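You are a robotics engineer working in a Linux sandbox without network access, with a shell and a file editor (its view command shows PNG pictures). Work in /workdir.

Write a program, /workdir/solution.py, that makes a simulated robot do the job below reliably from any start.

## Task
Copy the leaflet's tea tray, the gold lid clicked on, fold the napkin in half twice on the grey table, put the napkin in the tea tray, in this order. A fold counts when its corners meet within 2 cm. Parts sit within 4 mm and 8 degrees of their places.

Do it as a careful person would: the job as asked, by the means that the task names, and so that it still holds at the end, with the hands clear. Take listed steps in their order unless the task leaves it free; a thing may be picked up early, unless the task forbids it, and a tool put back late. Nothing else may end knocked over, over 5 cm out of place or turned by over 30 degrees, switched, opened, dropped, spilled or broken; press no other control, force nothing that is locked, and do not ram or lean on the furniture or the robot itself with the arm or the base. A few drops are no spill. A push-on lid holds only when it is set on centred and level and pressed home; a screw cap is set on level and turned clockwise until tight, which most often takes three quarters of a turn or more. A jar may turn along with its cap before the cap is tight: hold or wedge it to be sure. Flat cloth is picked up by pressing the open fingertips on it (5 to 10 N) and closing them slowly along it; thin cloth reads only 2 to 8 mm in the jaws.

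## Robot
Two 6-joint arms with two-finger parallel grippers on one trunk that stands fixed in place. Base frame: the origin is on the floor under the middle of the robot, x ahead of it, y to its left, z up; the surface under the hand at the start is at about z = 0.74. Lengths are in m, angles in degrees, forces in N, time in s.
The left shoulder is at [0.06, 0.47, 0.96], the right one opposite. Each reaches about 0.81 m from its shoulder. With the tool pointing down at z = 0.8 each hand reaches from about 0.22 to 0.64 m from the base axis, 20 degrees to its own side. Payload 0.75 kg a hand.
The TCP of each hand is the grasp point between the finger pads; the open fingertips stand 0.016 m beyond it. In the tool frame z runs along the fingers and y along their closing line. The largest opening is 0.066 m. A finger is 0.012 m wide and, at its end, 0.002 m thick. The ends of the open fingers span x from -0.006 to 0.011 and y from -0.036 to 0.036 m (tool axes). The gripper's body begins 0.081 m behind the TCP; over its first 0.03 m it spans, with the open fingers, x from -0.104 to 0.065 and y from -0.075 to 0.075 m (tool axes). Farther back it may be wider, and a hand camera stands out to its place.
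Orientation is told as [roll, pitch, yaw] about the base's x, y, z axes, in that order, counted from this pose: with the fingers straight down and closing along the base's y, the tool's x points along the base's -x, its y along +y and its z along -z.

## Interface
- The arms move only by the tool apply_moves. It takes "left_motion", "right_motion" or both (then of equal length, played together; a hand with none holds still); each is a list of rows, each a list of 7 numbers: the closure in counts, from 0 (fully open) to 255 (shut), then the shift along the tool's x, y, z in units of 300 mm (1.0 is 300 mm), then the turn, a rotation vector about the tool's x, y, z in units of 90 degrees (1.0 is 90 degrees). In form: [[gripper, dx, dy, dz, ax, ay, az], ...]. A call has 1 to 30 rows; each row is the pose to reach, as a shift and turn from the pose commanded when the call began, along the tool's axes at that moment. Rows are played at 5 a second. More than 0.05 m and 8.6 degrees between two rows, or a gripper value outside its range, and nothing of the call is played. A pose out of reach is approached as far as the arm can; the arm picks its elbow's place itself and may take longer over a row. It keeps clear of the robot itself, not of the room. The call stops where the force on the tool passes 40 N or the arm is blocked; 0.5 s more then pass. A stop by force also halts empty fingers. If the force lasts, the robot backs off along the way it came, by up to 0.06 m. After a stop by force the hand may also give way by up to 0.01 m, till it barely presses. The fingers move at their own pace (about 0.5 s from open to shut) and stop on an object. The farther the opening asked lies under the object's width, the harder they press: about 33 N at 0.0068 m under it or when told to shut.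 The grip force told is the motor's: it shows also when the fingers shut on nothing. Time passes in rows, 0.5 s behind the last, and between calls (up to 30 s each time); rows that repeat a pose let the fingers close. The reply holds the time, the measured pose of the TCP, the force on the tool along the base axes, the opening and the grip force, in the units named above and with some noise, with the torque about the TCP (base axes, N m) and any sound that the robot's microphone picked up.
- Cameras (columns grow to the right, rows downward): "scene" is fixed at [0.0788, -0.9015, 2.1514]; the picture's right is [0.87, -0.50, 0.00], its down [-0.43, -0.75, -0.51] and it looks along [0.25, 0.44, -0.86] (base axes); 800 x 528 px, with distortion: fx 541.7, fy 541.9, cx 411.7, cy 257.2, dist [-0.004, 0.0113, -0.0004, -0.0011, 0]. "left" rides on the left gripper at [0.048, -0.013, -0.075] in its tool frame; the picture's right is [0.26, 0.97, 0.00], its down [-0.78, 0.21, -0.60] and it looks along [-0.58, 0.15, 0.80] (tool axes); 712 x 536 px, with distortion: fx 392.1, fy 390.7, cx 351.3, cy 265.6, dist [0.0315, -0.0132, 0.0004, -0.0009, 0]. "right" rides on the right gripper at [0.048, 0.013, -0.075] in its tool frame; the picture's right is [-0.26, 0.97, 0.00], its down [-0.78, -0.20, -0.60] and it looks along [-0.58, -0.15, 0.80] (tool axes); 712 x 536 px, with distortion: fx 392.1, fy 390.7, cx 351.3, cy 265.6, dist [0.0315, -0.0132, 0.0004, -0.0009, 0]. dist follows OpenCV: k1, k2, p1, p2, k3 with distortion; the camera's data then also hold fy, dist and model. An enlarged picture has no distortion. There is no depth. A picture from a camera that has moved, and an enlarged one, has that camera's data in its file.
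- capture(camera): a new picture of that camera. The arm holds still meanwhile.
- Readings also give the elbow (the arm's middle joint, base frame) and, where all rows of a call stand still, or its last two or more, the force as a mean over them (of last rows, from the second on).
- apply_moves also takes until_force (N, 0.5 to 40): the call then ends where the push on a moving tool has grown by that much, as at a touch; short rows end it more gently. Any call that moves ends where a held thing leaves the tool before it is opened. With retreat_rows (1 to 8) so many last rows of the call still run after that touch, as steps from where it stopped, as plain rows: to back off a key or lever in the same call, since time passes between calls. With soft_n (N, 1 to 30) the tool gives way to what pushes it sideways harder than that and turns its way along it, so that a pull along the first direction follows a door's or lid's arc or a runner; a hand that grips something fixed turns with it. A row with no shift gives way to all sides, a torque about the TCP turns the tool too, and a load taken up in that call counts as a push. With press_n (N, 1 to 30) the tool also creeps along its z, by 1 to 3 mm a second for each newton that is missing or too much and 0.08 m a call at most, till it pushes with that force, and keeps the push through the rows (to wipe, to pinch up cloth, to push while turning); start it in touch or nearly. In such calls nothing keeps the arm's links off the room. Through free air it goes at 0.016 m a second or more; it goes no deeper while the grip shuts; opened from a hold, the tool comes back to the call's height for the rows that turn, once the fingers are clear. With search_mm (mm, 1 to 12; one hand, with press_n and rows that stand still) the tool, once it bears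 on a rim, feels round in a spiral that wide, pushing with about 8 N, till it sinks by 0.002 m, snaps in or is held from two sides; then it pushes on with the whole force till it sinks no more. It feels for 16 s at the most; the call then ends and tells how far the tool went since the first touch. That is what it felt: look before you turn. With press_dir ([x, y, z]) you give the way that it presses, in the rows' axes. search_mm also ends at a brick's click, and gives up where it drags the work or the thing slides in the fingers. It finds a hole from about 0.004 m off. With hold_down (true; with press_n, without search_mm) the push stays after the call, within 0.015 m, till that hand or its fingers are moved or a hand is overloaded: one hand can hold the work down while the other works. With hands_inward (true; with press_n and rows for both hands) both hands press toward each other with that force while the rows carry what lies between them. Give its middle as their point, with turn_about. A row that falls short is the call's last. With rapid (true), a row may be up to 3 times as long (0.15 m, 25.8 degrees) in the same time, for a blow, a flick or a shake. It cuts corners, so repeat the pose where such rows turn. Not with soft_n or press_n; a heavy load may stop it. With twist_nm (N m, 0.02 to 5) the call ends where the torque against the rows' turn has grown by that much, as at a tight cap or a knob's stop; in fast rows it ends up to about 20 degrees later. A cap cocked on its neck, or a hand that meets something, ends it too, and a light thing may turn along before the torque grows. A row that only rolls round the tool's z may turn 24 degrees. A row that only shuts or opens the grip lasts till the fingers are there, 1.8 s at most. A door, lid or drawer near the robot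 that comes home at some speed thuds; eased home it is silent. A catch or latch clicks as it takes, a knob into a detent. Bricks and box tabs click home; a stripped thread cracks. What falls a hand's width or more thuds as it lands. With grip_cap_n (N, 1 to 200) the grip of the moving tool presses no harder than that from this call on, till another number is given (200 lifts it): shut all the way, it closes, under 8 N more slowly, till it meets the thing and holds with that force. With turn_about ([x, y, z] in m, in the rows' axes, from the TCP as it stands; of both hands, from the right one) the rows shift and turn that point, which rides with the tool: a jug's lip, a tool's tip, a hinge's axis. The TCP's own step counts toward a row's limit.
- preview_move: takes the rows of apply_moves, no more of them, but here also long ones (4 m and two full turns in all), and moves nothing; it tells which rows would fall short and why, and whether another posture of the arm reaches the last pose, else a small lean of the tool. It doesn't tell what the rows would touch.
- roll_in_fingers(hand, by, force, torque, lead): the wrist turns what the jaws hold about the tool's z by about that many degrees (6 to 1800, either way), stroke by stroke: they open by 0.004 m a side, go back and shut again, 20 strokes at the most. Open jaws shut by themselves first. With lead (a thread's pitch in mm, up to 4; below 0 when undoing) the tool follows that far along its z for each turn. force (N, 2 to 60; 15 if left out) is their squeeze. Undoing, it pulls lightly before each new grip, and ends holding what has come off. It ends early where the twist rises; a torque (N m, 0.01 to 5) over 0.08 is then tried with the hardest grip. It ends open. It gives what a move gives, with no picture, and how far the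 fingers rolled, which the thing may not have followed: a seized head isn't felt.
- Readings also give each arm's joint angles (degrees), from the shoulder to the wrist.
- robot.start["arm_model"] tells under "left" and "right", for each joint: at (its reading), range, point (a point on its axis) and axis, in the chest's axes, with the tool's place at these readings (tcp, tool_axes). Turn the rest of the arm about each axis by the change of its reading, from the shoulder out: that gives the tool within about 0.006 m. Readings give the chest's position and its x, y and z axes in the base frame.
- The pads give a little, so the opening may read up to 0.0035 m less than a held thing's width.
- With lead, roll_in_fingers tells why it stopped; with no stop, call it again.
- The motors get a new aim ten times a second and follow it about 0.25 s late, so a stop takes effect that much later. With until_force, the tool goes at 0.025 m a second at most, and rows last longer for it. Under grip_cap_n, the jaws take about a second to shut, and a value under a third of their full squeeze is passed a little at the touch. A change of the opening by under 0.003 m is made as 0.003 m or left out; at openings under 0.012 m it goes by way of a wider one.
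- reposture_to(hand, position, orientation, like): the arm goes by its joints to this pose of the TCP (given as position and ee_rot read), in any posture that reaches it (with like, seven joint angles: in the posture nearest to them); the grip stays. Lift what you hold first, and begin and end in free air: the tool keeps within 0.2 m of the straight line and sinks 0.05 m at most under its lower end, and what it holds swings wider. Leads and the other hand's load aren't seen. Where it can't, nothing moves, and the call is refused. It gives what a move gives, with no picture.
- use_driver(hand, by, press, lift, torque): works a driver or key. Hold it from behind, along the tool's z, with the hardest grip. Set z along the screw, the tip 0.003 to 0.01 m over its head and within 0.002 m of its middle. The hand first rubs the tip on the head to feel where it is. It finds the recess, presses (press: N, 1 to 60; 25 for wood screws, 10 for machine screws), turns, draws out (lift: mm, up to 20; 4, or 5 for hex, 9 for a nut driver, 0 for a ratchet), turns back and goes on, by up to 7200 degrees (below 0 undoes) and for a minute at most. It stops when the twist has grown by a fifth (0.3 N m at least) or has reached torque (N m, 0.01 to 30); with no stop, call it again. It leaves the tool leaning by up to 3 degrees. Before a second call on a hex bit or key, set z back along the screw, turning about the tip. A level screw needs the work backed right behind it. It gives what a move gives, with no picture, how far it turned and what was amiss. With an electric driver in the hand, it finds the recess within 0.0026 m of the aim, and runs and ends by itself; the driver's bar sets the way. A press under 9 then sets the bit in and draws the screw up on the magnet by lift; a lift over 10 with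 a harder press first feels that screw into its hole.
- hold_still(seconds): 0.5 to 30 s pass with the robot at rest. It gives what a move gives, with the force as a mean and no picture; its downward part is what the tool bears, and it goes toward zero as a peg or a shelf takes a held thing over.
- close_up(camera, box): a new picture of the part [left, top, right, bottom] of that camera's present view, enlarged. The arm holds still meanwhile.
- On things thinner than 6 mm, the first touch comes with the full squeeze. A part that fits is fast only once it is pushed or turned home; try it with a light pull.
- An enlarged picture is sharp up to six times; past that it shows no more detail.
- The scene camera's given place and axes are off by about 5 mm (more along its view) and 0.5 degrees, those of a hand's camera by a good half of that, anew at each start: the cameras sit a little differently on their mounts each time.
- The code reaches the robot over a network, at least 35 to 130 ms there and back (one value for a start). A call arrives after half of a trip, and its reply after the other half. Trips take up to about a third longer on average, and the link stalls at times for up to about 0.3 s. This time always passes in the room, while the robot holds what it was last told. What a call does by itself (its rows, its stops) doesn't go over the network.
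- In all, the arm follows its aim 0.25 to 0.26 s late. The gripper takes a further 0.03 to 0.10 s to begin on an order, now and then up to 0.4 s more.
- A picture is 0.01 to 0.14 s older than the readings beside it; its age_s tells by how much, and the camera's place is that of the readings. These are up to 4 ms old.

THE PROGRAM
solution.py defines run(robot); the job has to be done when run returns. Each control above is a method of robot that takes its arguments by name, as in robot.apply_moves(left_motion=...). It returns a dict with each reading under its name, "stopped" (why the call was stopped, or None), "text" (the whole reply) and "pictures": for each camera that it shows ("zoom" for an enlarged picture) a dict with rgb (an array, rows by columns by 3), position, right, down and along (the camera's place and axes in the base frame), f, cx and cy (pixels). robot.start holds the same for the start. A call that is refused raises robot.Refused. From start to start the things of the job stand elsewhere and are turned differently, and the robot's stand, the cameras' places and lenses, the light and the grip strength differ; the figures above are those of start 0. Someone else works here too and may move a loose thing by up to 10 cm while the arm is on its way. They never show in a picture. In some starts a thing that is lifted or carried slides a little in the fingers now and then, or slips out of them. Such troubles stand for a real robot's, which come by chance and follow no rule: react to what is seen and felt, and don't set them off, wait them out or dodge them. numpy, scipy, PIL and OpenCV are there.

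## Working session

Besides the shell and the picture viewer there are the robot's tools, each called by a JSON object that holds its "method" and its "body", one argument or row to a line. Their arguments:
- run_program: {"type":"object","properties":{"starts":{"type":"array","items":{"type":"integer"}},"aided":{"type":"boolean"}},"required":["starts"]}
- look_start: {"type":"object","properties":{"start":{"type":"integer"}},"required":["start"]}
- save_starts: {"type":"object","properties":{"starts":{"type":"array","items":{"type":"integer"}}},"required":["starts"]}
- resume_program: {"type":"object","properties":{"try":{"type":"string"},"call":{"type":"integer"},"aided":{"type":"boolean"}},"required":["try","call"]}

Start 0 reads:
time: 0.0
left_position: [0.3369, 0.7055, 1.0583]
left_ee_rot: [-0.9, 1.2, 0.2]
left_wrist_force: [0.9, -0.3, 0.4]
left_ft_torque: [0.01, 0.02, -0.02]
left_opening: 0.0659
left_finger_force: 0.1
left_joint angles: [-40.4, 1.8, 0.0, 88.2, -0.1, 91.6, -40.2]
left_elbow: [0.113, 0.5141, 1.2581]
right_position: [0.3573, -0.2177, 1.0695]
right_ee_rot: [-0.7, 0.8, 0.1]
right_wrist_force: [-1.1, 0.6, -0.8]
right_ft_torque: [-0.03, 0.01, -0.03]
right_opening: 0.0659
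right_finger_force: 0.0
right_joint angles: [40.4, 6.8, 0.0, 79.7, 0.0, 94.7, 40.2]
right_elbow: [0.132, -0.409, 1.2511]
chest position: [0.0001, 0.0, 0.9601]
chest axes: [[1.0, -0.0004, 0.0], [0.0004, 1.0, 0.0], [0.0, 0.0, 1.0]]
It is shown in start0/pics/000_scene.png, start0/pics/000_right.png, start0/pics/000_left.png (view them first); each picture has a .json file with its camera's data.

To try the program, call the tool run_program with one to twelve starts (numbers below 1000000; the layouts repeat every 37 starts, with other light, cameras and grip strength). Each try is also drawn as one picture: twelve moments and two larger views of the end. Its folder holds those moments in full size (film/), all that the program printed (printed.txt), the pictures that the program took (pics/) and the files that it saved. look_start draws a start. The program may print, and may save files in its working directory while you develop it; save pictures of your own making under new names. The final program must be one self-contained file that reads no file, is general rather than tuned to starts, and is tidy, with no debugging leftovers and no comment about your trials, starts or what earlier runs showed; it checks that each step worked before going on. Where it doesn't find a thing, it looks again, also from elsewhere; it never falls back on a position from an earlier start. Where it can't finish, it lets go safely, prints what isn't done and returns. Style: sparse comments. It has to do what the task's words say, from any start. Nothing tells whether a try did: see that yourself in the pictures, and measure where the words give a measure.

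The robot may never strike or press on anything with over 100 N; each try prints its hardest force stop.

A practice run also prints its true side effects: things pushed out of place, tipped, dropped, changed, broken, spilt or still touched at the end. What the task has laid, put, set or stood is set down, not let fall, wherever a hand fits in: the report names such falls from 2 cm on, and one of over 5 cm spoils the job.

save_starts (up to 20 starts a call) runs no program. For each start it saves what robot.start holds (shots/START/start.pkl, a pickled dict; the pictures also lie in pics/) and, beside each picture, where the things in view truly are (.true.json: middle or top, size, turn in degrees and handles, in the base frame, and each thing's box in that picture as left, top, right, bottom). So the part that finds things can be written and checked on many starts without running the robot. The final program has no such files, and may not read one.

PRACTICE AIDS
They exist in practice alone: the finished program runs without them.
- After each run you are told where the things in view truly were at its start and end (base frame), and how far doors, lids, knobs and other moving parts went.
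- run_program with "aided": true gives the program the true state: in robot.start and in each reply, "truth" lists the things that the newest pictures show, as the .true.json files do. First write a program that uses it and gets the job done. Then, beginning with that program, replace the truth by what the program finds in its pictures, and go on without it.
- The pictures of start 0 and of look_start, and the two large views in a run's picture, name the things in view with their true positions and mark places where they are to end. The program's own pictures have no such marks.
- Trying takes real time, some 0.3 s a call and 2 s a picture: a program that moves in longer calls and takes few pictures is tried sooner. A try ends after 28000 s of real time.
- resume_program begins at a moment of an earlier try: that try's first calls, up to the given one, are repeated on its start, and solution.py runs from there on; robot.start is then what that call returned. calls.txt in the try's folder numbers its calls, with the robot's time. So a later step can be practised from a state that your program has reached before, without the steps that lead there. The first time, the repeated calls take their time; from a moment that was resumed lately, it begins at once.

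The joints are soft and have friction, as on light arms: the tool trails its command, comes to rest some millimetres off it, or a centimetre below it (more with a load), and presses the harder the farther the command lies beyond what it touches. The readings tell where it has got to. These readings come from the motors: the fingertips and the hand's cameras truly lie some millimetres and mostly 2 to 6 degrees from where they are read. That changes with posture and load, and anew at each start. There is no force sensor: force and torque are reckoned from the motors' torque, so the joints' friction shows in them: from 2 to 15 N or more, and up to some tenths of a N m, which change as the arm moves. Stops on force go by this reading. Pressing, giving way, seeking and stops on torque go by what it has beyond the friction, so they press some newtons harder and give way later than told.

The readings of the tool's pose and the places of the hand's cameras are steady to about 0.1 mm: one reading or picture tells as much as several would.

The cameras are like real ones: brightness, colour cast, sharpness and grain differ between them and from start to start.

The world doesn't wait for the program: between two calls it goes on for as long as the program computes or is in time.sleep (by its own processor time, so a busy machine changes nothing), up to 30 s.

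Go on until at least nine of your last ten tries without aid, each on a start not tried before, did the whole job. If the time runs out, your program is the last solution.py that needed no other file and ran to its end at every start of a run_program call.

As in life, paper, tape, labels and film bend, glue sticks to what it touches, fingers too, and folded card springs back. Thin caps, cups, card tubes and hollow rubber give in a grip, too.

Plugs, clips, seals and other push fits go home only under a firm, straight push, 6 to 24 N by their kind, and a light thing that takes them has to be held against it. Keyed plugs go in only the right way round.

```bash
cd /workdir; ls -laR . | head -50; cat start0/pics/*.json; nproc; free -g; python3 -c "import cv2, numpy, scipy, PIL; print(cv2.__version__, numpy.__version__, scipy.__version__, PIL.__version__)"; pip list 2>/dev/null
```

```text
.:
total 16
drwxr-xr-x  4 agent agent 4096 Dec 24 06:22 .
drwxr-xr-x 22 root  root  4096 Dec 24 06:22 ..
drwxr-xr-x  2 agent agent 4096 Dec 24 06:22 pics
drwxr-xr-x  3 agent agent 4096 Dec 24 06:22 start0

./pics:
total 8
drwxr-xr-x 2 agent agent 4096 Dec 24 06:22 .
drwxr-xr-x 4 agent agent 4096 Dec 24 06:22 ..

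./start0:
total 12
drwxr-xr-x 3 agent agent 4096 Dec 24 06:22 .
drwxr-xr-x 4 agent agent 4096 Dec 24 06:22 ..
drwxr-xr-x 2 agent agent 4096 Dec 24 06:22 pics

./start0/pics:
total 1436
drwxr-xr-x 2 agent agent   4096 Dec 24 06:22 .
drwxr-xr-x 3 agent agent   4096 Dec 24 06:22 ..
-rw-r--r-- 1 agent agent    278 Jan  1  1970 000_left.json
-rw-r--r-- 1 agent agent 420396 Jan  1  1970 000_left.png
-rw-r--r-- 1 agent agent    277 Jan  1  1970 000_right.json
-rw-r--r-- 1 agent agent 454620 Jan  1  1970 000_right.png
-rw-r--r-- 1 agent agent    276 Jan  1  1970 000_scene.json
-rw-r--r-- 1 agent agent 571675 Jan  1  1970 000_scene.png
{"position": [0.2903, 0.6935, 1.1346], "right": [-0.2597, 0.9656, -0.0106], "down": [0.7876, 0.2182, 0.5762], "along": [0.5588, 0.1412, -0.8172], "f": 392.1, "cx": 351.3, "cy": 265.6, "fy": 390.7, "dist": [0.0315, -0.0132, 0.0004, -0.0009, 0], "model": "radial", "age_s": 0.119}{"position": [0.3093, -0.203, 1.1455], "right": [0.2542, 0.967, -0.0175], "down": [0.785, -0.1958, 0.5877], "along": [0.5649, -0.1631, -0.8089], "f": 392.1, "cx": 351.3, "cy": 265.6, "fy": 390.7, "dist": [0.0315, -0.0132, 0.0004, -0.0009, 0], "model": "radial", "age_s": 0.105}{"position": [0.0788, -0.9015, 2.1514], "right": [0.8671, -0.4981, 0.0], "down": [-0.4299, -0.7483, -0.5052], "along": [0.2516, 0.438, -0.863], "f": 541.7, "cx": 411.7, "cy": 257.2, "fy": 541.9, "dist": [-0.004, 0.0113, -0.0004, -0.0011, 0], "model": "radial", "age_s": 0.108}2
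               total        used        free      shared  buff/cache   available
Mem:               3           0           3           0           0           3
Swap:              0           0           0
4.12.0 2.3.5 1.16.1 12.3.0
```

View /workdir/start0/pics/000_scene.png

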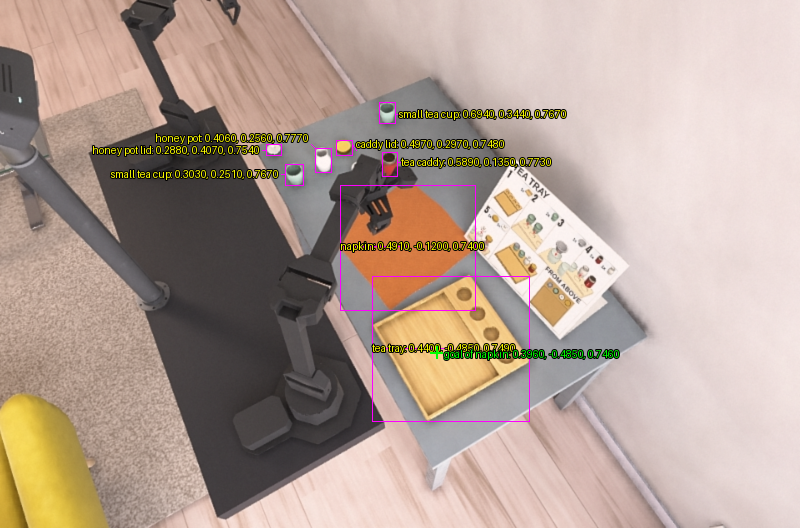

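View /workdir/start0/pics/000_right.png

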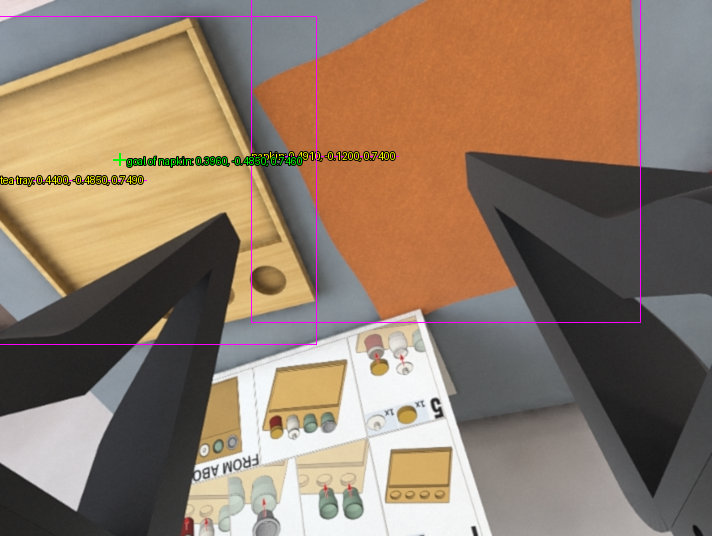

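View /workdir/start0/pics/000_left.png

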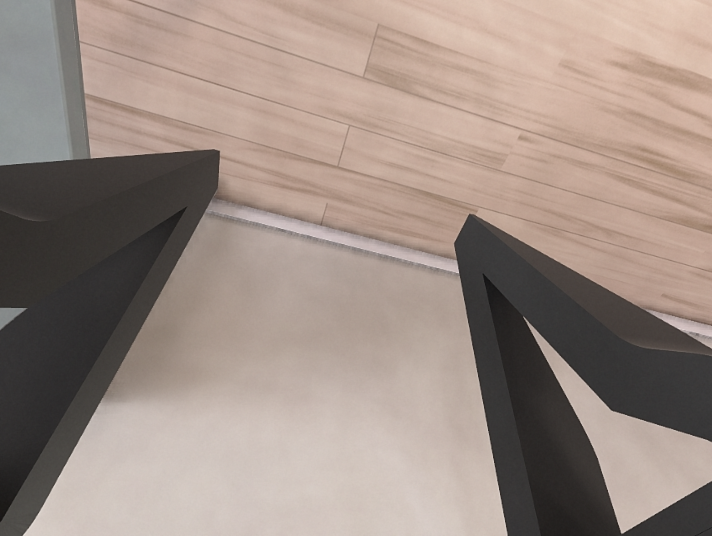

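{"method": "save_starts", "body": {
  "starts": [0,1,2,3,4,5,6,7,8,9,10,11,12,13,14,15,16,17,18,19]
}}

```text
shots/0: start.pkl, pics/000_scene.true.json, pics/000_right.true.json, pics/000_left.true.json
shots/1: start.pkl, pics/000_scene.true.json, pics/000_right.true.json, pics/000_left.true.json
shots/2: start.pkl, pics/000_scene.true.json, pics/000_right.true.json, pics/000_left.true.json
shots/3: start.pkl, pics/000_scene.true.json, pics/000_right.true.json, pics/000_left.true.json
shots/4: start.pkl, pics/000_scene.true.json, pics/000_right.true.json, pics/000_left.true.json
shots/5: start.pkl, pics/000_scene.true.json, pics/000_right.true.json, pics/000_left.true.json
shots/6: start.pkl, pics/000_scene.true.json, pics/000_right.true.json, pics/000_left.true.json
shots/7: start.pkl, pics/000_scene.true.json, pics/000_right.true.json, pics/000_left.true.json
shots/8: start.pkl, pics/000_scene.true.json, pics/000_right.true.json, pics/000_left.true.json
shots/9: start.pkl, pics/000_scene.true.json, pics/000_right.true.json, pics/000_left.true.json
shots/10: start.pkl, pics/000_scene.true.json, pics/000_right.true.json, pics/000_left.true.json
shots/11: start.pkl, pics/000_scene.true.json, pics/000_right.true.json, pics/000_left.true.json
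shots/12: start.pkl, pics/000_scene.true.json, pics/000_right.true.json, pics/000_left.true.json
shots/13: start.pkl, pics/000_scene.true.json, pics/000_right.true.json, pics/000_left.true.json
shots/14: start.pkl, pics/000_scene.true.json, pics/000_right.true.json, pics/000_left.true.json
shots/15: start.pkl, pics/000_scene.true.json, pics/000_right.true.json, pics/000_left.true.json
shots/16: start.pkl, pics/000_scene.true.json, pics/000_right.true.json, pics/000_left.true.json
shots/17: start.pkl, pics/000_scene.true.json, pics/000_right.true.json, pics/000_left.true.json
shots/18: start.pkl, pics/000_scene.true.json, pics/000_right.true.json, pics/000_left.true.json
shots/19: start.pkl, pics/000_scene.true.json, pics/000_right.true.json, pics/000_left.true.json
```

{"method": "look_start", "body": {
  "start": 1
}}

```text
time: 0.0
left_position: [0.3826, 0.2824, 0.9899]
left_ee_rot: [0.6, 1.1, -0.2]
left_wrist_force: [-0.8, -0.5, -0.2]
left_ft_torque: [-0.01, 0.02, 0.03]
left_opening: 0.066
left_finger_force: 0.0
left_joint angles: [30.2, 4.8, 0.0, 97.6, 0.0, 78.9, 29.9]
left_elbow: [0.1329, 0.4271, 1.254]
right_position: [0.2852, -0.0439, 1.0398]
right_ee_rot: [-1.0, 0.6, 0.4]
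right_wrist_force: [-0.4, -0.9, 0.2]
right_ft_torque: [0.0, -0.01, 0.02]
right_opening: 0.066
right_finger_force: 0.1
right_joint angles: [62.1, 26.9, 0.0, 55.7, 0.1, 98.7, 61.7]
right_elbow: [0.1478, -0.303, 1.2008]
chest position: [0.0002, 0.0001, 0.96]
chest axes: [[1.0, -0.0004, 0.0], [0.0004, 1.0, 0.0], [0.0, 0.0, 1.0]]
pictures: runs/002_start1/pics/000_scene.png, runs/002_start1/pics/000_right.png, runs/002_start1/pics/000_left.png
```

{"method": "save_starts", "body": {
  "starts": [20,21,22,23,24,25,26,27,28,29,30,31,32,33,34,35,36]
}}

```text
shots/20: start.pkl, pics/000_scene.true.json, pics/000_right.true.json, pics/000_left.true.json
shots/21: start.pkl, pics/000_scene.true.json, pics/000_right.true.json, pics/000_left.true.json
shots/22: start.pkl, pics/000_scene.true.json, pics/000_right.true.json, pics/000_left.true.json
shots/23: start.pkl, pics/000_scene.true.json, pics/000_right.true.json, pics/000_left.true.json
shots/24: start.pkl, pics/000_scene.true.json, pics/000_right.true.json, pics/000_left.true.json
shots/25: start.pkl, pics/000_scene.true.json, pics/000_right.true.json, pics/000_left.true.json
shots/26: start.pkl, pics/000_scene.true.json, pics/000_right.true.json, pics/000_left.true.json
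shots/27: start.pkl, pics/000_scene.true.json, pics/000_right.true.json, pics/000_left.true.json
shots/28: start.pkl, pics/000_scene.true.json, pics/000_right.true.json, pics/000_left.true.json
shots/29: start.pkl, pics/000_scene.true.json, pics/000_right.true.json, pics/000_left.true.json
shots/30: start.pkl, pics/000_scene.true.json, pics/000_right.true.json, pics/000_left.true.json
shots/31: start.pkl, pics/000_scene.true.json, pics/000_right.true.json, pics/000_left.true.json
shots/32: start.pkl, pics/000_scene.true.json, pics/000_right.true.json, pics/000_left.true.json
shots/33: start.pkl, pics/000_scene.true.json, pics/000_right.true.json, pics/000_left.true.json
shots/34: start.pkl, pics/000_scene.true.json, pics/000_right.true.json, pics/000_left.true.json
shots/35: start.pkl, pics/000_scene.true.json, pics/000_right.true.json, pics/000_left.true.json
shots/36: start.pkl, pics/000_scene.true.json, pics/000_right.true.json, pics/000_left.true.json
```

```bash
cd /workdir; ls -R shots/0; for c in scene right left; do cat shots/0/pics/000_$c.true.json; echo; done; python3 -c "
import pickle
d=pickle.load(open('shots/0/start.pkl','rb'))
for k,v in d.items():
    if k=='pictures':
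        for c,p in v.items(): print(c,{a:(b if a!='rgb' else b.shape) for a,b in p.items()})
    else: print(k,':',v)
"
```

```text
shots/0:
pics
start.pkl

shots/0/pics:
000_left.json
000_left.png
000_left.true.json
000_right.json
000_right.png
000_right.true.json
000_scene.json
000_scene.png
000_scene.true.json
{"time_s": 0.0, "things": [{"name": "small tea cup", "centre": [0.694, 0.344, 0.767], "size": [0.054, 0.053, 0.054], "yaw": 177.0, "tilt": 0, "foot_top_z": [0.74, 0.794], "box": [379, 102, 395, 123]}, {"name": "small tea cup", "centre": [0.303, 0.251, 0.767], "size": [0.054, 0.053, 0.054], "yaw": -130.0, "tilt": 0, "foot_top_z": [0.74, 0.794], "box": [285, 164, 303, 185]}, {"name": "honey pot", "centre": [0.406, 0.256, 0.777], "size": [0.052, 0.051, 0.075], "yaw": -65.0, "tilt": 0, "foot_top_z": [0.74, 0.815], "box": [315, 148, 331, 172]}, {"name": "honey pot lid", "centre": [0.288, 0.407, 0.754], "size": [0.045, 0.045, 0.029], "yaw": 150.0, "tilt": 0, "foot_top_z": [0.74, 0.769], "box": [266, 144, 281, 155]}, {"name": "tea caddy", "centre": [0.589, 0.135, 0.773], "size": [0.05, 0.05, 0.067], "yaw": -88.0, "tilt": 0, "foot_top_z": [0.74, 0.807], "box": [382, 152, 397, 176]}, {"name": "caddy lid", "centre": [0.497, 0.297, 0.748], "size": [0.052, 0.052, 0.016], "yaw": 177.0, "tilt": 0, "foot_top_z": [0.74, 0.756], "box": [336, 140, 352, 155]}, {"name": "napkin", "centre": [0.491, -0.12, 0.74], "corners": [[0.347, -0.313, 0.741], [0.685, -0.26, 0.745], [0.625, 0.078, 0.741], [0.287, 0.025, 0.741]], "top_z": 0.745, "own_corners": [[0.287, 0.025, 0.741], [0.347, -0.313, 0.741], [0.685, -0.26, 0.745], [0.625, 0.078, 0.741]], "lies_open": 1.0, "box": [340, 185, 475, 310]}, {"name": "grey table", "top": [0.585, -0.14, 0.74], "size": [1.18, 0.68], "yaw": -90.0}, {"name":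 "tea tray", "top": [0.396, -0.485, 0.746], "size": [0.28, 0.214], "yaw": -90.0}, {"name": "tea tray", "centre": [0.44, -0.485, 0.749], "size": [0.3, 0.32, 0.018], "yaw": -90.0, "tilt": 0, "foot_top_z": [0.74, 0.758], "box": [372, 276, 529, 421]}]}
{"time_s": 0.0, "things": [{"name": "small tea cup", "centre": [0.694, 0.344, 0.767], "size": [0.054, 0.053, 0.054], "yaw": 177.0, "tilt": 0, "foot_top_z": [0.74, 0.794]}, {"name": "small tea cup", "centre": [0.303, 0.251, 0.767], "size": [0.054, 0.053, 0.054], "yaw": -130.0, "tilt": 0, "foot_top_z": [0.74, 0.794]}, {"name": "honey pot", "centre": [0.406, 0.256, 0.777], "size": [0.052, 0.051, 0.075], "yaw": -65.0, "tilt": 0, "foot_top_z": [0.74, 0.815]}, {"name": "honey pot lid", "centre": [0.288, 0.407, 0.754], "size": [0.045, 0.045, 0.029], "yaw": 150.0, "tilt": 0, "foot_top_z": [0.74, 0.769]}, {"name": "tea caddy", "centre": [0.589, 0.135, 0.773], "size": [0.05, 0.05, 0.067], "yaw": -88.0, "tilt": 0, "foot_top_z": [0.74, 0.807]}, {"name": "caddy lid", "centre": [0.497, 0.297, 0.748], "size": [0.052, 0.052, 0.016], "yaw": 177.0, "tilt": 0, "foot_top_z": [0.74, 0.756]}, {"name": "napkin", "centre": [0.491, -0.12, 0.74], "corners": [[0.347, -0.313, 0.741], [0.685, -0.26, 0.745], [0.625, 0.078, 0.741], [0.287, 0.025, 0.741]], "top_z": 0.745, "own_corners": [[0.287, 0.025, 0.741], [0.347, -0.313, 0.741], [0.685, -0.26, 0.745], [0.625, 0.078, 0.741]], "lies_open": 1.0, "box": [251, -8, 640, 322]}, {"name": "grey table", "top": [0.585, -0.14, 0.74], "size": [1.18, 0.68], "yaw": -90.0}, {"name": "tea tray", "top": [0.396, -0.485, 0.746], "size": [0.28, 0.214], "yaw": -90.0}, {"name": "tea tray", "centre": [0.44, -0.485, 0.749], "size": [0.3, 0.32, 0.018], "yaw": -90.0, "tilt": 0, "foot_top_z": [0.74, 0.758], "box": [-13, 16, 316, 344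]}]}
{"time_s": 0.0, "things": [{"name": "small tea cup", "centre": [0.694, 0.344, 0.767], "size": [0.054, 0.053, 0.054], "yaw": 177.0, "tilt": 0, "foot_top_z": [0.74, 0.794]}, {"name": "small tea cup", "centre": [0.303, 0.251, 0.767], "size": [0.054, 0.053, 0.054], "yaw": -130.0, "tilt": 0, "foot_top_z": [0.74, 0.794]}, {"name": "honey pot", "centre": [0.406, 0.256, 0.777], "size": [0.052, 0.051, 0.075], "yaw": -65.0, "tilt": 0, "foot_top_z": [0.74, 0.815]}, {"name": "honey pot lid", "centre": [0.288, 0.407, 0.754], "size": [0.045, 0.045, 0.029], "yaw": 150.0, "tilt": 0, "foot_top_z": [0.74, 0.769]}, {"name": "tea caddy", "centre": [0.589, 0.135, 0.773], "size": [0.05, 0.05, 0.067], "yaw": -88.0, "tilt": 0, "foot_top_z": [0.74, 0.807]}, {"name": "caddy lid", "centre": [0.497, 0.297, 0.748], "size": [0.052, 0.052, 0.016], "yaw": 177.0, "tilt": 0, "foot_top_z": [0.74, 0.756]}, {"name": "napkin", "centre": [0.491, -0.12, 0.74], "corners": [[0.347, -0.313, 0.741], [0.685, -0.26, 0.745], [0.625, 0.078, 0.741], [0.287, 0.025, 0.741]], "top_z": 0.745, "own_corners": [[0.287, 0.025, 0.741], [0.347, -0.313, 0.741], [0.685, -0.26, 0.745], [0.625, 0.078, 0.741]], "lies_open": 1.0}, {"name": "grey table", "top": [0.585, -0.14, 0.74], "size": [1.18, 0.68], "yaw": -90.0}, {"name": "tea tray", "top": [0.396, -0.485, 0.746], "size": [0.28, 0.214], "yaw": -90.0}, {"name": "tea tray", "centre": [0.44, -0.485, 0.749], "size": [0.3, 0.32, 0.018], "yaw": -90.0, "tilt": 0, "foot_top_z": [0.74, 0.758]}]}
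stopped : None
text : time: 0.0
left_position: [0.3369, 0.7055, 1.0583]
left_ee_rot: [-0.9, 1.2, 0.2]
left_wrist_force: [0.9, -0.3, 0.4]
left_ft_torque: [0.01, 0.02, -0.02]
left_opening: 0.0659
left_finger_force: 0.1
left_joint angles: [-40.4, 1.8, 0.0, 88.2, -0.1, 91.6, -40.2]
left_elbow: [0.113, 0.5141, 1.2581]
right_position: [0.3573, -0.2177, 1.0695]
right_ee_rot: [-0.7, 0.8, 0.1]
right_wrist_force: [-1.1, 0.6, -0.8]
right_ft_torque: [-0.03, 0.01, -0.03]
right_opening: 0.0659
right_finger_force: 0.0
right_joint angles: [40.4, 6.8, 0.0, 79.7, 0.0, 94.7, 40.2]
right_elbow: [0.132, -0.409, 1.2511]
chest position: [0.0001, 0.0, 0.9601]
chest axes: [[1.0, -0.0004, 0.0], [0.0004, 1.0, 0.0], [0.0, 0.0, 1.0]]
time : 0.0
left_position : [0.3369, 0.7055, 1.0583]
left_ee_rot : [-0.9, 1.2, 0.2]
left_wrist_force : [0.9, -0.3, 0.4]
left_ft_torque : [0.01, 0.02, -0.02]
left_opening : 0.0659
left_finger_force : 0.1
left_joint angles : [-40.4, 1.8, 0.0, 88.2, -0.1, 91.6, -40.2]
left_elbow : [0.113, 0.5141, 1.2581]
right_position : [0.3573, -0.2177, 1.0695]
right_ee_rot : [-0.7, 0.8, 0.1]
right_wrist_force : [-1.1, 0.6, -0.8]
right_ft_torque : [-0.03, 0.01, -0.03]
right_opening : 0.0659
right_finger_force : 0.0
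right_joint angles : [40.4, 6.8, 0.0, 79.7, 0.0, 94.7, 40.2]
right_elbow : [0.132, -0.409, 1.2511]
chest position : [0.0001, 0.0, 0.9601]
chest axes : [[1.0, -0.0004, 0.0], [0.0004, 1.0, 0.0], [0.0, 0.0, 1.0]]
scene {'position': array([ 0.0788, -0.9015,  2.1514]), 'right': array([ 0.8671, -0.4981,  0.    ]), 'down': array([-0.4299, -0.7483, -0.5052]), 'along': array([ 0.2516,  0.438 , -0.863 ]), 'f': 541.7, 'cx': 411.7, 'cy': 257.2, 'fy': 541.9, 'dist': array([-0.004 ,  0.0113, -0.0004, -0.0011,  0.    ]), 'model': 'radial', 'age_s': 0.108, 'rgb': (528, 800, 3)}
right {'position': array([ 0.3093, -0.203 ,  1.1455]), 'right': array([ 0.2542,  0.967 , -0.0175]), 'down': array([ 0.785 , -0.1958,  0.5877]), 'along': array([ 0.5649, -0.1631, -0.8089]), 'f': 392.1, 'cx': 351.3, 'cy': 265.6, 'fy': 390.7, 'dist': array([ 0.0315, -0.0132,  0.0004, -0.0009,  0.    ]), 'model': 'radial', 'age_s': 0.105, 'rgb': (536, 712, 3)}
left {'position': array([0.2903, 0.6935, 1.1346]), 'right': array([-0.2597,  0.9656, -0.0106]), 'down': array([0.7876, 0.2182, 0.5762]), 'along': array([ 0.5588,  0.1412, -0.8172]), 'f': 392.1, 'cx': 351.3, 'cy': 265.6, 'fy': 390.7, 'dist': array([ 0.0315, -0.0132,  0.0004, -0.0009,  0.    ]), 'model': 'radial', 'age_s': 0.119, 'rgb': (536, 712, 3)}
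arm_model : {'left': {'at': [-40.36, 1.77, 0.0, 88.23, -0.13, 91.55, -40.16], 'range': [[-175.0, 175.0], [-104.0, 70.0], [0.0, 0.0], [2.0, 178.0], [-175.0, 175.0], [-105.0, 126.0], [-175.0, 175.0]], 'point': [[0.06, 0.47, -0.0481], [0.06, 0.47, 0.0], [0.06, 0.47, 0.0], [0.1124, 0.5145, 0.298], [0.2648, 0.644, 0.298], [0.341, 0.7088, 0.298], [0.3387, 0.7072, 0.1933]], 'axis': [[0.0, 0.0, -1.0], [-0.6476, 0.762, 0.0], [0.0, 0.0, 0.0], [-0.6476, 0.762, 0.0], [-0.762, -0.6476, -0.0001], [-0.6476, 0.762, 0.0023], [0.0221, 0.0157, 0.9996]], 'slides': [False, False, False, False, False, False, False], 'tcp': [0.3367, 0.7057, 0.0984], 'tool_axes': [[-0.9998, -0.004, 0.0213], [-0.0044, 0.9999, -0.0156], [-0.0213, -0.0157, -0.9997]]}, 'right': {'at': [40.37, 6.8, 0.0, 79.7, 0.02, 94.65, 40.18], 'range': [[-175.0, 175.0], [-104.0, 70.0], [0.0, 0.0], [2.0, 178.0], [-175.0, 175.0], [-105.0, 126.0], [-175.0, 175.0]], 'point': [[0.06, -0.47, -0.048], [0.06, -0.47, 0.0], [0.06, -0.47, 0.0], [0.1321, -0.4087, 0.2908], [0.2842, -0.2794, 0.303], [0.3603, -0.2147, 0.3091], [0.3586, -0.2161, 0.2044]], 'axis': [[0.0, 0.0, 1.0], [-0.6477, 0.7619, 0.0], [0.0, 0.0, 0.0], [-0.6477, 0.7619, 0.0], [0.7605, 0.6465, 0.061], [-0.6477, 0.7619, 0.0003], [-0.0155, -0.0129, -0.9998]], 'slides': [False, False, False, False, False, False, False], 'tcp': [0.3572, -0.2173, 0.1094], 'tool_axes': [[-0.9999, -0.0024, 0.0148], [-0.0026, 0.9999, -0.0128], [-0.0147, -0.0129, -0.9998]]}}
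```

View /workdir/runs/002_start1/pics/000_scene.png

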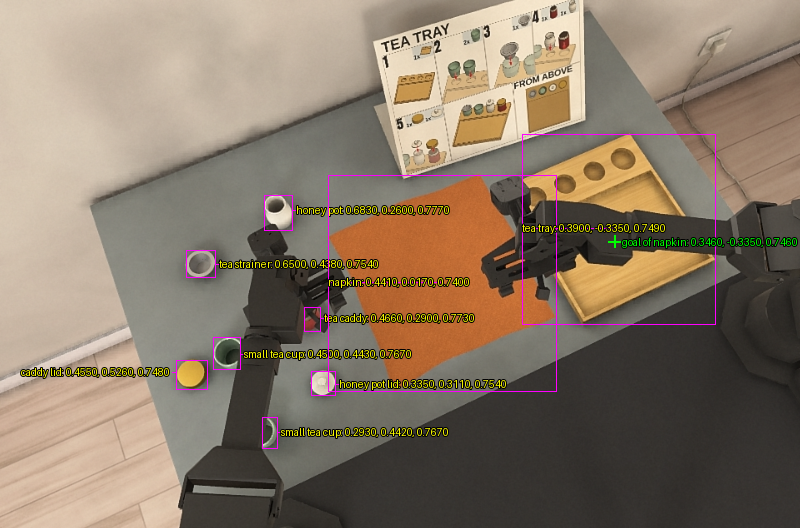

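```bash
cd /workdir; mkdir -p dev; cat > dev/overview.py <<'E'
import json,pickle,numpy as np,cv2
ims=[]
for s in range(37):
    d=pickle.load(open(f'shots/{s}/start.pkl','rb'))
    im=d['pictures']['scene']['rgb'][:,:,::-1].copy()
    cv2.putText(im,str(s),(10,40),0,1.3,(0,0,255),3)
    ims.append(im)
    T={}
    for c in ('scene','left','right'):
        for t in json.load(open(f'shots/{s}/pics/000_{c}.true.json'))['things']:
            k=(t['name'],tuple(t.get('centre',t.get('top'))))
            T[k]=t
    p=d['pictures']['scene']
    print('==',s,'cam',p['position'],p['f'],p['rgb'].shape,'L',d['left_position'],'R',d['right_position'],'chest',d['chest position'], 'sh',d['arm_model']['left']['point'][1])
    for k,t in sorted(T.items()):
        print('   ',k,t.get('size'),t.get('yaw'),t.get('corners',''))
for i in range(0,37,6):
    b=ims[i:i+6]
    while len(b)<6:b.append(np.zeros_like(ims[0]))
    b=[cv2.resize(x,(800,528)) for x in b]
    cv2.imwrite(f'dev/ov{i//6}.jpg',np.vstack([np.hstack(b[j:j+2]) for j in (0,2,4)]),[1,92])
E
python3 dev/overview.py > dev/overview.txt; head -80 dev/overview.txt; grep == dev/overview.txt
```

```text
== 0 cam [ 0.0788 -0.9015  2.1514] 541.7 (528, 800, 3) L [0.3369, 0.7055, 1.0583] R [0.3573, -0.2177, 1.0695] chest [0.0001, 0.0, 0.9601] sh [0.06, 0.47, 0.0]
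    ('caddy lid', (0.497, 0.297, 0.748)) [0.052, 0.052, 0.016] 177.0 
    ('grey table', (0.585, -0.14, 0.74)) [1.18, 0.68] -90.0 
    ('honey pot', (0.406, 0.256, 0.777)) [0.052, 0.051, 0.075] -65.0 
    ('honey pot lid', (0.288, 0.407, 0.754)) [0.045, 0.045, 0.029] 150.0 
    ('napkin', (0.491, -0.12, 0.74)) None None [[0.347, -0.313, 0.741], [0.685, -0.26, 0.745], [0.625, 0.078, 0.741], [0.287, 0.025, 0.741]]
    ('small tea cup', (0.303, 0.251, 0.767)) [0.054, 0.053, 0.054] -130.0 
    ('small tea cup', (0.694, 0.344, 0.767)) [0.054, 0.053, 0.054] 177.0 
    ('tea caddy', (0.589, 0.135, 0.773)) [0.05, 0.05, 0.067] -88.0 
    ('tea tray', (0.396, -0.485, 0.746)) [0.28, 0.214] -90.0 
    ('tea tray', (0.44, -0.485, 0.749)) [0.3, 0.32, 0.018] -90.0 
== 1 cam [0.0263 0.2675 2.0308] 687.4 (528, 800, 3) L [0.3826, 0.2824, 0.9899] R [0.2852, -0.0439, 1.0398] chest [0.0002, 0.0001, 0.96] sh [0.06, 0.47, 0.0]
    ('caddy lid', (0.455, 0.526, 0.748)) [0.052, 0.052, 0.016] -155.0 
    ('grey table', (0.535, 0.01, 0.74)) [1.18, 0.68] -90.0 
    ('honey pot', (0.683, 0.26, 0.777)) [0.052, 0.051, 0.075] -140.0 
    ('honey pot lid', (0.335, 0.311, 0.754)) [0.045, 0.045, 0.029] 45.0 
    ('napkin', (0.441, 0.017, 0.74)) None None [[0.265, -0.146, 0.741], [0.606, -0.156, 0.741], [0.609, 0.188, 0.741], [0.267, 0.197, 0.741]]
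    ('small tea cup', (0.293, 0.442, 0.767)) [0.054, 0.053, 0.054] -104.0 
    ('small tea cup', (0.45, 0.443, 0.767)) [0.054, 0.053, 0.054] 89.0 
    ('tea caddy', (0.466, 0.29, 0.773)) [0.05, 0.05, 0.067] -171.0 
    ('tea strainer', (0.65, 0.438, 0.754)) [0.057, 0.057, 0.029] -165.0 
    ('tea tray', (0.346, -0.335, 0.746)) [0.28, 0.214] -90.0 
    ('tea tray', (0.39, -0.335, 0.749)) [0.3, 0.32, 0.018] -90.0 
== 2 cam [-0.6381  1.3212  1.8658] 715.6 (528, 800, 3) L [0.38, 0.4515, 1.0625] R [0.2871, -0.0175, 1.0712] chest [-0.0, -0.0, 0.96] sh [0.06, 0.47, 0.0]
    ('caddy lid', (0.474, 0.514, 0.748)) [0.052, 0.052, 0.016] 51.0 
    ('grey table', (0.635, 0.06, 0.74)) [1.18, 0.68] -90.0 
    ('honey pot', (0.574, 0.545, 0.777)) [0.052, 0.051, 0.075] 7.0 
    ('honey pot lid', (0.324, 0.42, 0.754)) [0.045, 0.045, 0.029] -87.0 
    ('napkin', (0.531, 0.079, 0.74)) None None [[0.358, -0.087, 0.741], [0.699, -0.091, 0.741], [0.696, 0.253, 0.741], [0.354, 0.256, 0.741]]
    ('small tea cup', (0.376, 0.501, 0.767)) [0.054, 0.053, 0.054] -77.0 
    ('small tea cup', (0.468, 0.392, 0.767)) [0.054, 0.053, 0.054] -79.0 
    ('tea caddy', (0.556, 0.453, 0.773)) [0.05, 0.05, 0.067] -166.0 
    ('tea strainer', (0.587, 0.344, 0.754)) [0.057, 0.057, 0.029] -97.0 
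    ('tea tray', (0.447, -0.285, 0.746)) [0.28, 0.214] -90.0 
== 3 cam [ 0.0406 -0.0562  2.0285] 639.1 (528, 800, 3) L [0.2786, 0.7575, 0.9753] R [0.2837, -0.0456, 0.9479] chest [0.0, 0.0001, 0.96] sh [0.06, 0.47, 0.0]
    ('caddy lid', (0.588, 0.389, 0.748)) [0.052, 0.052, 0.016] -131.0 
    ('grey table', (0.585, -0.04, 0.74)) [1.18, 0.68] -90.0 
    ('honey pot', (0.401, 0.257, 0.777)) [0.052, 0.051, 0.075] 48.0 
    ('honey pot lid', (0.29, 0.315, 0.754)) [0.045, 0.045, 0.029] 36.0 
    ('napkin', (0.469, -0.021, 0.74)) None None [[0.332, -0.218, 0.741], [0.667, -0.155, 0.741], [0.597, 0.182, 0.741], [0.261, 0.118, 0.741]]
    ('small tea cup', (0.355, 0.424, 0.767)) [0.054, 0.053, 0.054] 147.0 
    ('small tea cup', (0.724, 0.394, 0.767)) [0.054, 0.053, 0.054] -26.0 
    ('tea caddy', (0.505, 0.362, 0.773)) [0.05, 0.05, 0.067] -80.0 
    ('tea strainer', (0.555, 0.264, 0.754)) [0.057, 0.057, 0.029] 81.0 
    ('tea tray', (0.396, -0.385, 0.746)) [0.28, 0.214] -90.0 
    ('tea tray', (0.44, -0.385, 0.749)) [0.3, 0.32, 0.018] -90.0 
== 4 cam [ 0.0682 -0.0211  2.0562] 591.6 (528, 800, 3) L [0.3433, 0.2394, 1.0772] R [0.3424, -0.0829, 1.0268] chest [-0.0003, 0.0001, 0.9602] sh [0.06, 0.47, 0.0]
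    ('caddy lid', (0.407, 0.282, 0.748)) [0.052, 0.052, 0.016] 143.0 
    ('grey table', (0.585, 0.01, 0.74)) [1.18, 0.68] -90.0 
    ('honey pot', (0.644, 0.407, 0.777)) [0.052, 0.051, 0.075] -55.0 
    ('honey pot lid', (0.52, 0.493, 0.754)) [0.045, 0.045, 0.029] 40.0 
    ('napkin', (0.491, 0.022, 0.74)) None None [[0.34, -0.165, 0.741], [0.679, -0.125, 0.744], [0.632, 0.215, 0.741], [0.293, 0.175, 0.741]]
    ('small tea cup', (0.311, 0.298, 0.767)) [0.054, 0.053, 0.054] 18.0 
    ('small tea cup', (0.398, 0.4, 0.767)) [0.054, 0.053, 0.054] 113.0 
    ('tea caddy', (0.635, 0.294, 0.773)) [0.05, 0.05, 0.067] -142.0 
    ('tea strainer', (0.335, 0.542, 0.754)) [0.057, 0.057, 0.029] 78.0 
    ('tea tray', (0.396, -0.335, 0.746)) [0.28, 0.214] -90.0 
    ('tea tray', (0.44, -0.335, 0.749)) [0.3, 0.32, 0.018] -90.0 
== 5 cam [0.0925 0.1215 2.0547] 584.5 (528, 800, 3) L [0.3095, 0.1732, 1.0514] R [0.3404, -0.0891, 0.9788] chest [0.0001, -0.0, 0.96] sh [0.06, 0.47, 0.0]
    ('caddy lid', (0.402, 0.287, 0.748)) [0.052, 0.052, 0.016] -109.0 
    ('grey table', (0.585, -0.04, 0.74)) [1.18, 0.68] -90.0 
    ('honey pot', (0.554, 0.463, 0.777)) [0.052, 0.051, 0.075] 82.0 
    ('honey pot lid', (0.426, 0.433, 0.754)) [0.045, 0.045, 0.029] 15.0 
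    ('napkin', (0.478, -0.007, 0.74)) None None [[0.31, -0.178, 0.741], [0.651, -0.172, 0.741], [0.637, 0.172, 0.741], [0.296, 0.165, 0.741]]
    ('small tea cup', (0.314, 0.238, 0.767)) [0.054, 0.053, 0.054] -134.0 
    ('small tea cup', (0.344, 0.464, 0.767)) [0.054, 0.053, 0.054] -113.0 
    ('tea caddy', (0.644, 0.33, 0.773)) [0.05, 0.05, 0.067] 104.0 
    ('tea strainer', (0.283, 0.36, 0.754)) [0.057, 0.057, 0.029] 70.0 
    ('tea tray', (0.397, -0.385, 0.746)) [0.28, 0.214] -90.0 
    ('tea tray', (0.44, -0.385, 0.749)) [0.3, 0.32, 0.018] -90.0 
== 6 cam [ 0.2308 -0.8263  1.8052] 482.7 (528, 800, 3) L [0.3731, 0.1879, 1.0107] R [0.3389, -0.0968, 1.004] chest [0.0001, 0.0, 0.96] sh [0.06, 0.47, 0.0]
    ('caddy lid', (0.342, 0.22, 0.748)) [0.052, 0.052, 0.016] -1.0 
    ('grey table', (0.585, -0.04, 0.74)) [1.18, 0.68] -90.0 
    ('honey pot', (0.538, 0.397, 0.777)) [0.052, 0.051, 0.075] -128.0 
    ('honey pot lid', (0.505, 0.241, 0.754)) [0.045, 0.045, 0.029] -75.0 
    ('napkin', (0.44, -0.038, 0.74)) None None [[0.274, -0.212, 0.741], [0.615, -0.201, 0.741], [0.597, 0.142, 0.741], [0.256, 0.131, 0.741]]
    ('small tea cup', (0.439, 0.49, 0.767)) [0.054, 0.053, 0.054] 136.0 
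    ('small tea cup', (0.44, 0.367, 0.767)) [0.054, 0.053, 0.054] 85.0 
    ('tea caddy', (0.678, 0.195, 0.773)) [0.05, 0.05, 0.067] -123.0 
    ('tea strainer', (0.661, 0.328, 0.754)) [0.057, 0.057, 0.029] 150.0 
== 0 cam [ 0.0788 -0.9015  2.1514] 541.7 (528, 800, 3) L [0.3369, 0.7055, 1.0583] R [0.3573, -0.2177, 1.0695] chest [0.0001, 0.0, 0.9601] sh [0.06, 0.47, 0.0]
== 1 cam [0.0263 0.2675 2.0308] 687.4 (528, 800, 3) L [0.3826, 0.2824, 0.9899] R [0.2852, -0.0439, 1.0398] chest [0.0002, 0.0001, 0.96] sh [0.06, 0.47, 0.0]
== 2 cam [-0.6381  1.3212  1.8658] 715.6 (528, 800, 3) L [0.38, 0.4515, 1.0625] R [0.2871, -0.0175, 1.0712] chest [-0.0, -0.0, 0.96] sh [0.06, 0.47, 0.0]
== 3 cam [ 0.0406 -0.0562  2.0285] 639.1 (528, 800, 3) L [0.2786, 0.7575, 0.9753] R [0.2837, -0.0456, 0.9479] chest [0.0, 0.0001, 0.96] sh [0.06, 0.47, 0.0]
== 4 cam [ 0.0682 -0.0211  2.0562] 591.6 (528, 800, 3) L [0.3433, 0.2394, 1.0772] R [0.3424, -0.0829, 1.0268] chest [-0.0003, 0.0001, 0.9602] sh [0.06, 0.47, 0.0]
== 5 cam [0.0925 0.1215 2.0547] 584.5 (528, 800, 3) L [0.3095, 0.1732, 1.0514] R [0.3404, -0.0891, 0.9788] chest [0.0001, -0.0, 0.96] sh [0.06, 0.47, 0.0]
== 6 cam [ 0.2308 -0.8263  1.8052] 482.7 (528, 800, 3) L [0.3731, 0.1879, 1.0107] R [0.3389, -0.0968, 1.004] chest [0.0001, 0.0, 0.96] sh [0.06, 0.47, 0.0]
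== 7 cam [-0.0042 -0.9871  1.4998] 534.3 (528, 800, 3) L [0.3537, 0.2233, 1.0063] R [0.2837, -0.0487, 1.0702] chest [0.0001, -0.0002, 0.96] sh [0.06, 0.47, 0.0]
== 8 cam [-0.5112  1.0544  2.2113] 715.6 (528, 800, 3) L [0.3986, 0.2373, 1.0395] R [0.2832, -0.0508, 1.0242] chest [0.0001, 0.0002, 0.96] sh [0.06, 0.47, 0.0]
== 9 cam [-0.3636  1.0074  1.8229] 715.6 (528, 800, 3) L [0.2438, 0.777, 0.9959] R [0.283, -0.0541, 1.0647] chest [0.0001, 0.0, 0.96] sh [0.06, 0.47, 0.0]
== 10 cam [-0.7052  0.9864  2.0996] 715.6 (528, 800, 3) L [0.3703, 0.1942, 1.0003] R [0.3472, -0.0592, 0.9967] chest [0.0003, 0.0001, 0.96] sh [0.06, 0.47, 0.0]
== 11 cam [0.1408 0.2089 2.055 ] 582.9 (528, 800, 3) L [0.3168, 0.1569, 1.0525] R [0.268, -0.1089, 1.0742] chest [0.0001, 0.0001, 0.9599] sh [0.06, 0.47, 0.0]
== 12 cam [-0.3769  1.0848  1.7248] 715.6 (528, 800, 3) L [0.3378, 0.3404, 1.0686] R [0.3485, -0.0439, 0.9693] chest [-0.0001, -0.0001, 0.96] sh [0.06, 0.47, 0.0]
== 13 cam [ 0.0478 -0.2559  2.0294] 559.7 (528, 800, 3) L [0.3954, 0.2214, 0.9772] R [0.3481, -0.0508, 0.9987] chest [-0.0001, -0.0001, 0.96] sh [0.06, 0.47, 0.0]
== 14 cam [ 0.0634 -0.1983  2.0502] 594.3 (528, 800, 3) L [0.3391, 0.701, 1.008] R [0.4185, -0.2346, 0.9876] chest [0.0, -0.0001, 0.9599] sh [0.06, 0.47, 0.0]
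== 15 cam [0.0894 0.2394 2.0405] 602.8 (528, 800, 3) L [0.3446, 0.6943, 1.0137] R [0.2668, -0.1108, 1.0618] chest [-0.0001, -0.0002, 0.9601] sh [0.06, 0.47, 0.0]
== 16 cam [ 0.2127 -1.1881  1.1172] 601.7 (528, 800, 3) L [0.3409, 0.7, 1.0489] R [0.3182, -0.1529, 1.047] chest [0.0, -0.0001, 0.9601] sh [0.06, 0.47, 0.0]
== 17 cam [0.0752 0.221  2.0401] 582.4 (528, 800, 3) L [0.3175, 0.7261, 1.0489] R [0.3325, -0.1178, 0.9954] chest [0.0, 0.0001, 0.9601] sh [0.06, 0.47, 0.0]
== 18 cam [ 0.1414 -0.9747  1.6103] 505.0 (528, 800, 3) L [0.3588, 0.2143, 1.0111] R [0.2848, -0.041, 1.0612] chest [0.0, -0.0, 0.9599] sh [0.06, 0.47, 0.0]
== 19 cam [ 0.0985 -0.1642  2.0611] 546.9 (528, 800, 3) L [0.4603, 0.3525, 0.9703] R [0.3385, -0.0976, 1.0263] chest [-0.0001, 0.0, 0.96] sh [0.06, 0.47, 0.0]
== 20 cam [ 0.1467 -0.9167  1.5528] 508.6 (528, 800, 3) L [0.4162, 0.3278, 1.0523] R [0.2868, -0.0235, 1.0131] chest [-0.0, -0.0001, 0.9599] sh [0.06, 0.47, 0.0]
== 21 cam [ 0.0197 -0.6626  1.8147] 501.4 (528, 800, 3) L [0.3521, 0.2736, 1.0758] R [0.3461, -0.0607, 0.9736] chest [-0.0002, 0.0001, 0.9599] sh [0.06, 0.47, 0.0]
== 22 cam [ 0.0866 -0.2209  2.0481] 539.6 (528, 800, 3) L [0.3339, 0.252, 1.0633] R [0.337, -0.1042, 1.0306] chest [0.0002, -0.0001, 0.96] sh [0.06, 0.47, 0.0]
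== 23 cam [ 0.0654 -1.3445  1.6695] 705.3 (528, 800, 3) L [0.3592, 0.2135, 0.9702] R [0.3435, -0.0776, 1.039] chest [0.0002, 0.0001, 0.96] sh [0.06, 0.47, 0.0]
== 24 cam [ 0.0747 -0.1908  2.0323] 441.9 (528, 800, 3) L [0.4055, 0.3164, 1.0027] R [0.3491, -0.041, 1.0038] chest [-0.0001, -0.0001, 0.96] sh [0.06, 0.47, 0.0]
== 25 cam [-0.0444 -0.8236  2.1299] 590.8 (528, 800, 3) L [0.3979, 0.306, 1.0651] R [0.3499, -0.0329, 1.0071] chest [-0.0001, -0.0001, 0.9601] sh [0.06, 0.47, 0.0]
== 26 cam [ 0.0747 -0.3993  2.0297] 440.4 (528, 800, 3) L [0.3773, 0.179, 0.9983] R [0.3332, -0.1164, 0.983] chest [0.0001, -0.0001, 0.9599] sh [0.06, 0.47, 0.0]
== 27 cam [ 0.1842 -1.2463  1.1247] 715.6 (528, 800, 3) L [0.365, 0.2042, 1.0158] R [0.3295, -0.1268, 1.0112] chest [-0.0002, -0.0001, 0.9599] sh [0.06, 0.47, 0.0]
== 28 cam [ 0.145  -1.085   1.5478] 605.6 (528, 800, 3) L [0.3719, 0.1911, 1.015] R [0.2669, -0.1111, 1.0781] chest [-0.0001, -0.0002, 0.96] sh [0.06, 0.47, 0.0]
== 29 cam [-0.3342  0.7711  1.9772] 715.6 (528, 800, 3) L [0.3574, 0.2173, 1.0597] R [0.344, -0.0722, 0.974] chest [-0.0001, 0.0, 0.9599] sh [0.06, 0.47, 0.0]
== 30 cam [ 0.102  -0.2847  2.0431] 454.2 (528, 800, 3) L [0.3335, 0.2533, 1.07] R [0.339, -0.0954, 0.9851] chest [0.0, -0.0001, 0.96] sh [0.06, 0.47, 0.0]
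== 31 cam [ 0.1227 -0.6948  1.9055] 474.1 (528, 800, 3) L [0.3812, 0.1695, 0.9763] R [0.3239, -0.1408, 1.013] chest [-0.0002, -0.0, 0.96] sh [0.06, 0.47, 0.0]
== 32 cam [ 0.0792 -0.1015  2.0723] 532.9 (528, 800, 3) L [0.3918, 0.3586, 1.0167] R [0.347, -0.0545, 0.9672] chest [0.0, 0.0002, 0.96] sh [0.06, 0.47, 0.0]
== 33 cam [ 0.117  -0.2751  2.0515] 500.6 (528, 800, 3) L [0.3433, 0.6941, 0.9666] R [0.3915, -0.2437, 0.9959] chest [-0.0001, -0.0002, 0.96] sh [0.06, 0.47, 0.0]
== 34 cam [-0.412   1.865   2.3001] 715.6 (528, 800, 3) L [0.3586, 0.288, 0.9927] R [0.2867, -0.0278, 1.0708] chest [0.0001, -0.0001, 0.9599] sh [0.06, 0.47, 0.0]
== 35 cam [-0.1365 -0.9406  1.9263] 634.0 (528, 800, 3) L [0.2862, 0.7519, 0.9866] R [0.2791, -0.074, 1.0624] chest [0.0001, 0.0001, 0.96] sh [0.06, 0.47, 0.0]
== 36 cam [ 0.0592 -1.0626  1.5363] 596.1 (528, 800, 3) L [0.3644, 0.2049, 0.9781] R [0.2741, -0.0906, 1.0678] chest [-0.0, -0.0003, 0.96] sh [0.06, 0.47, 0.0]
```

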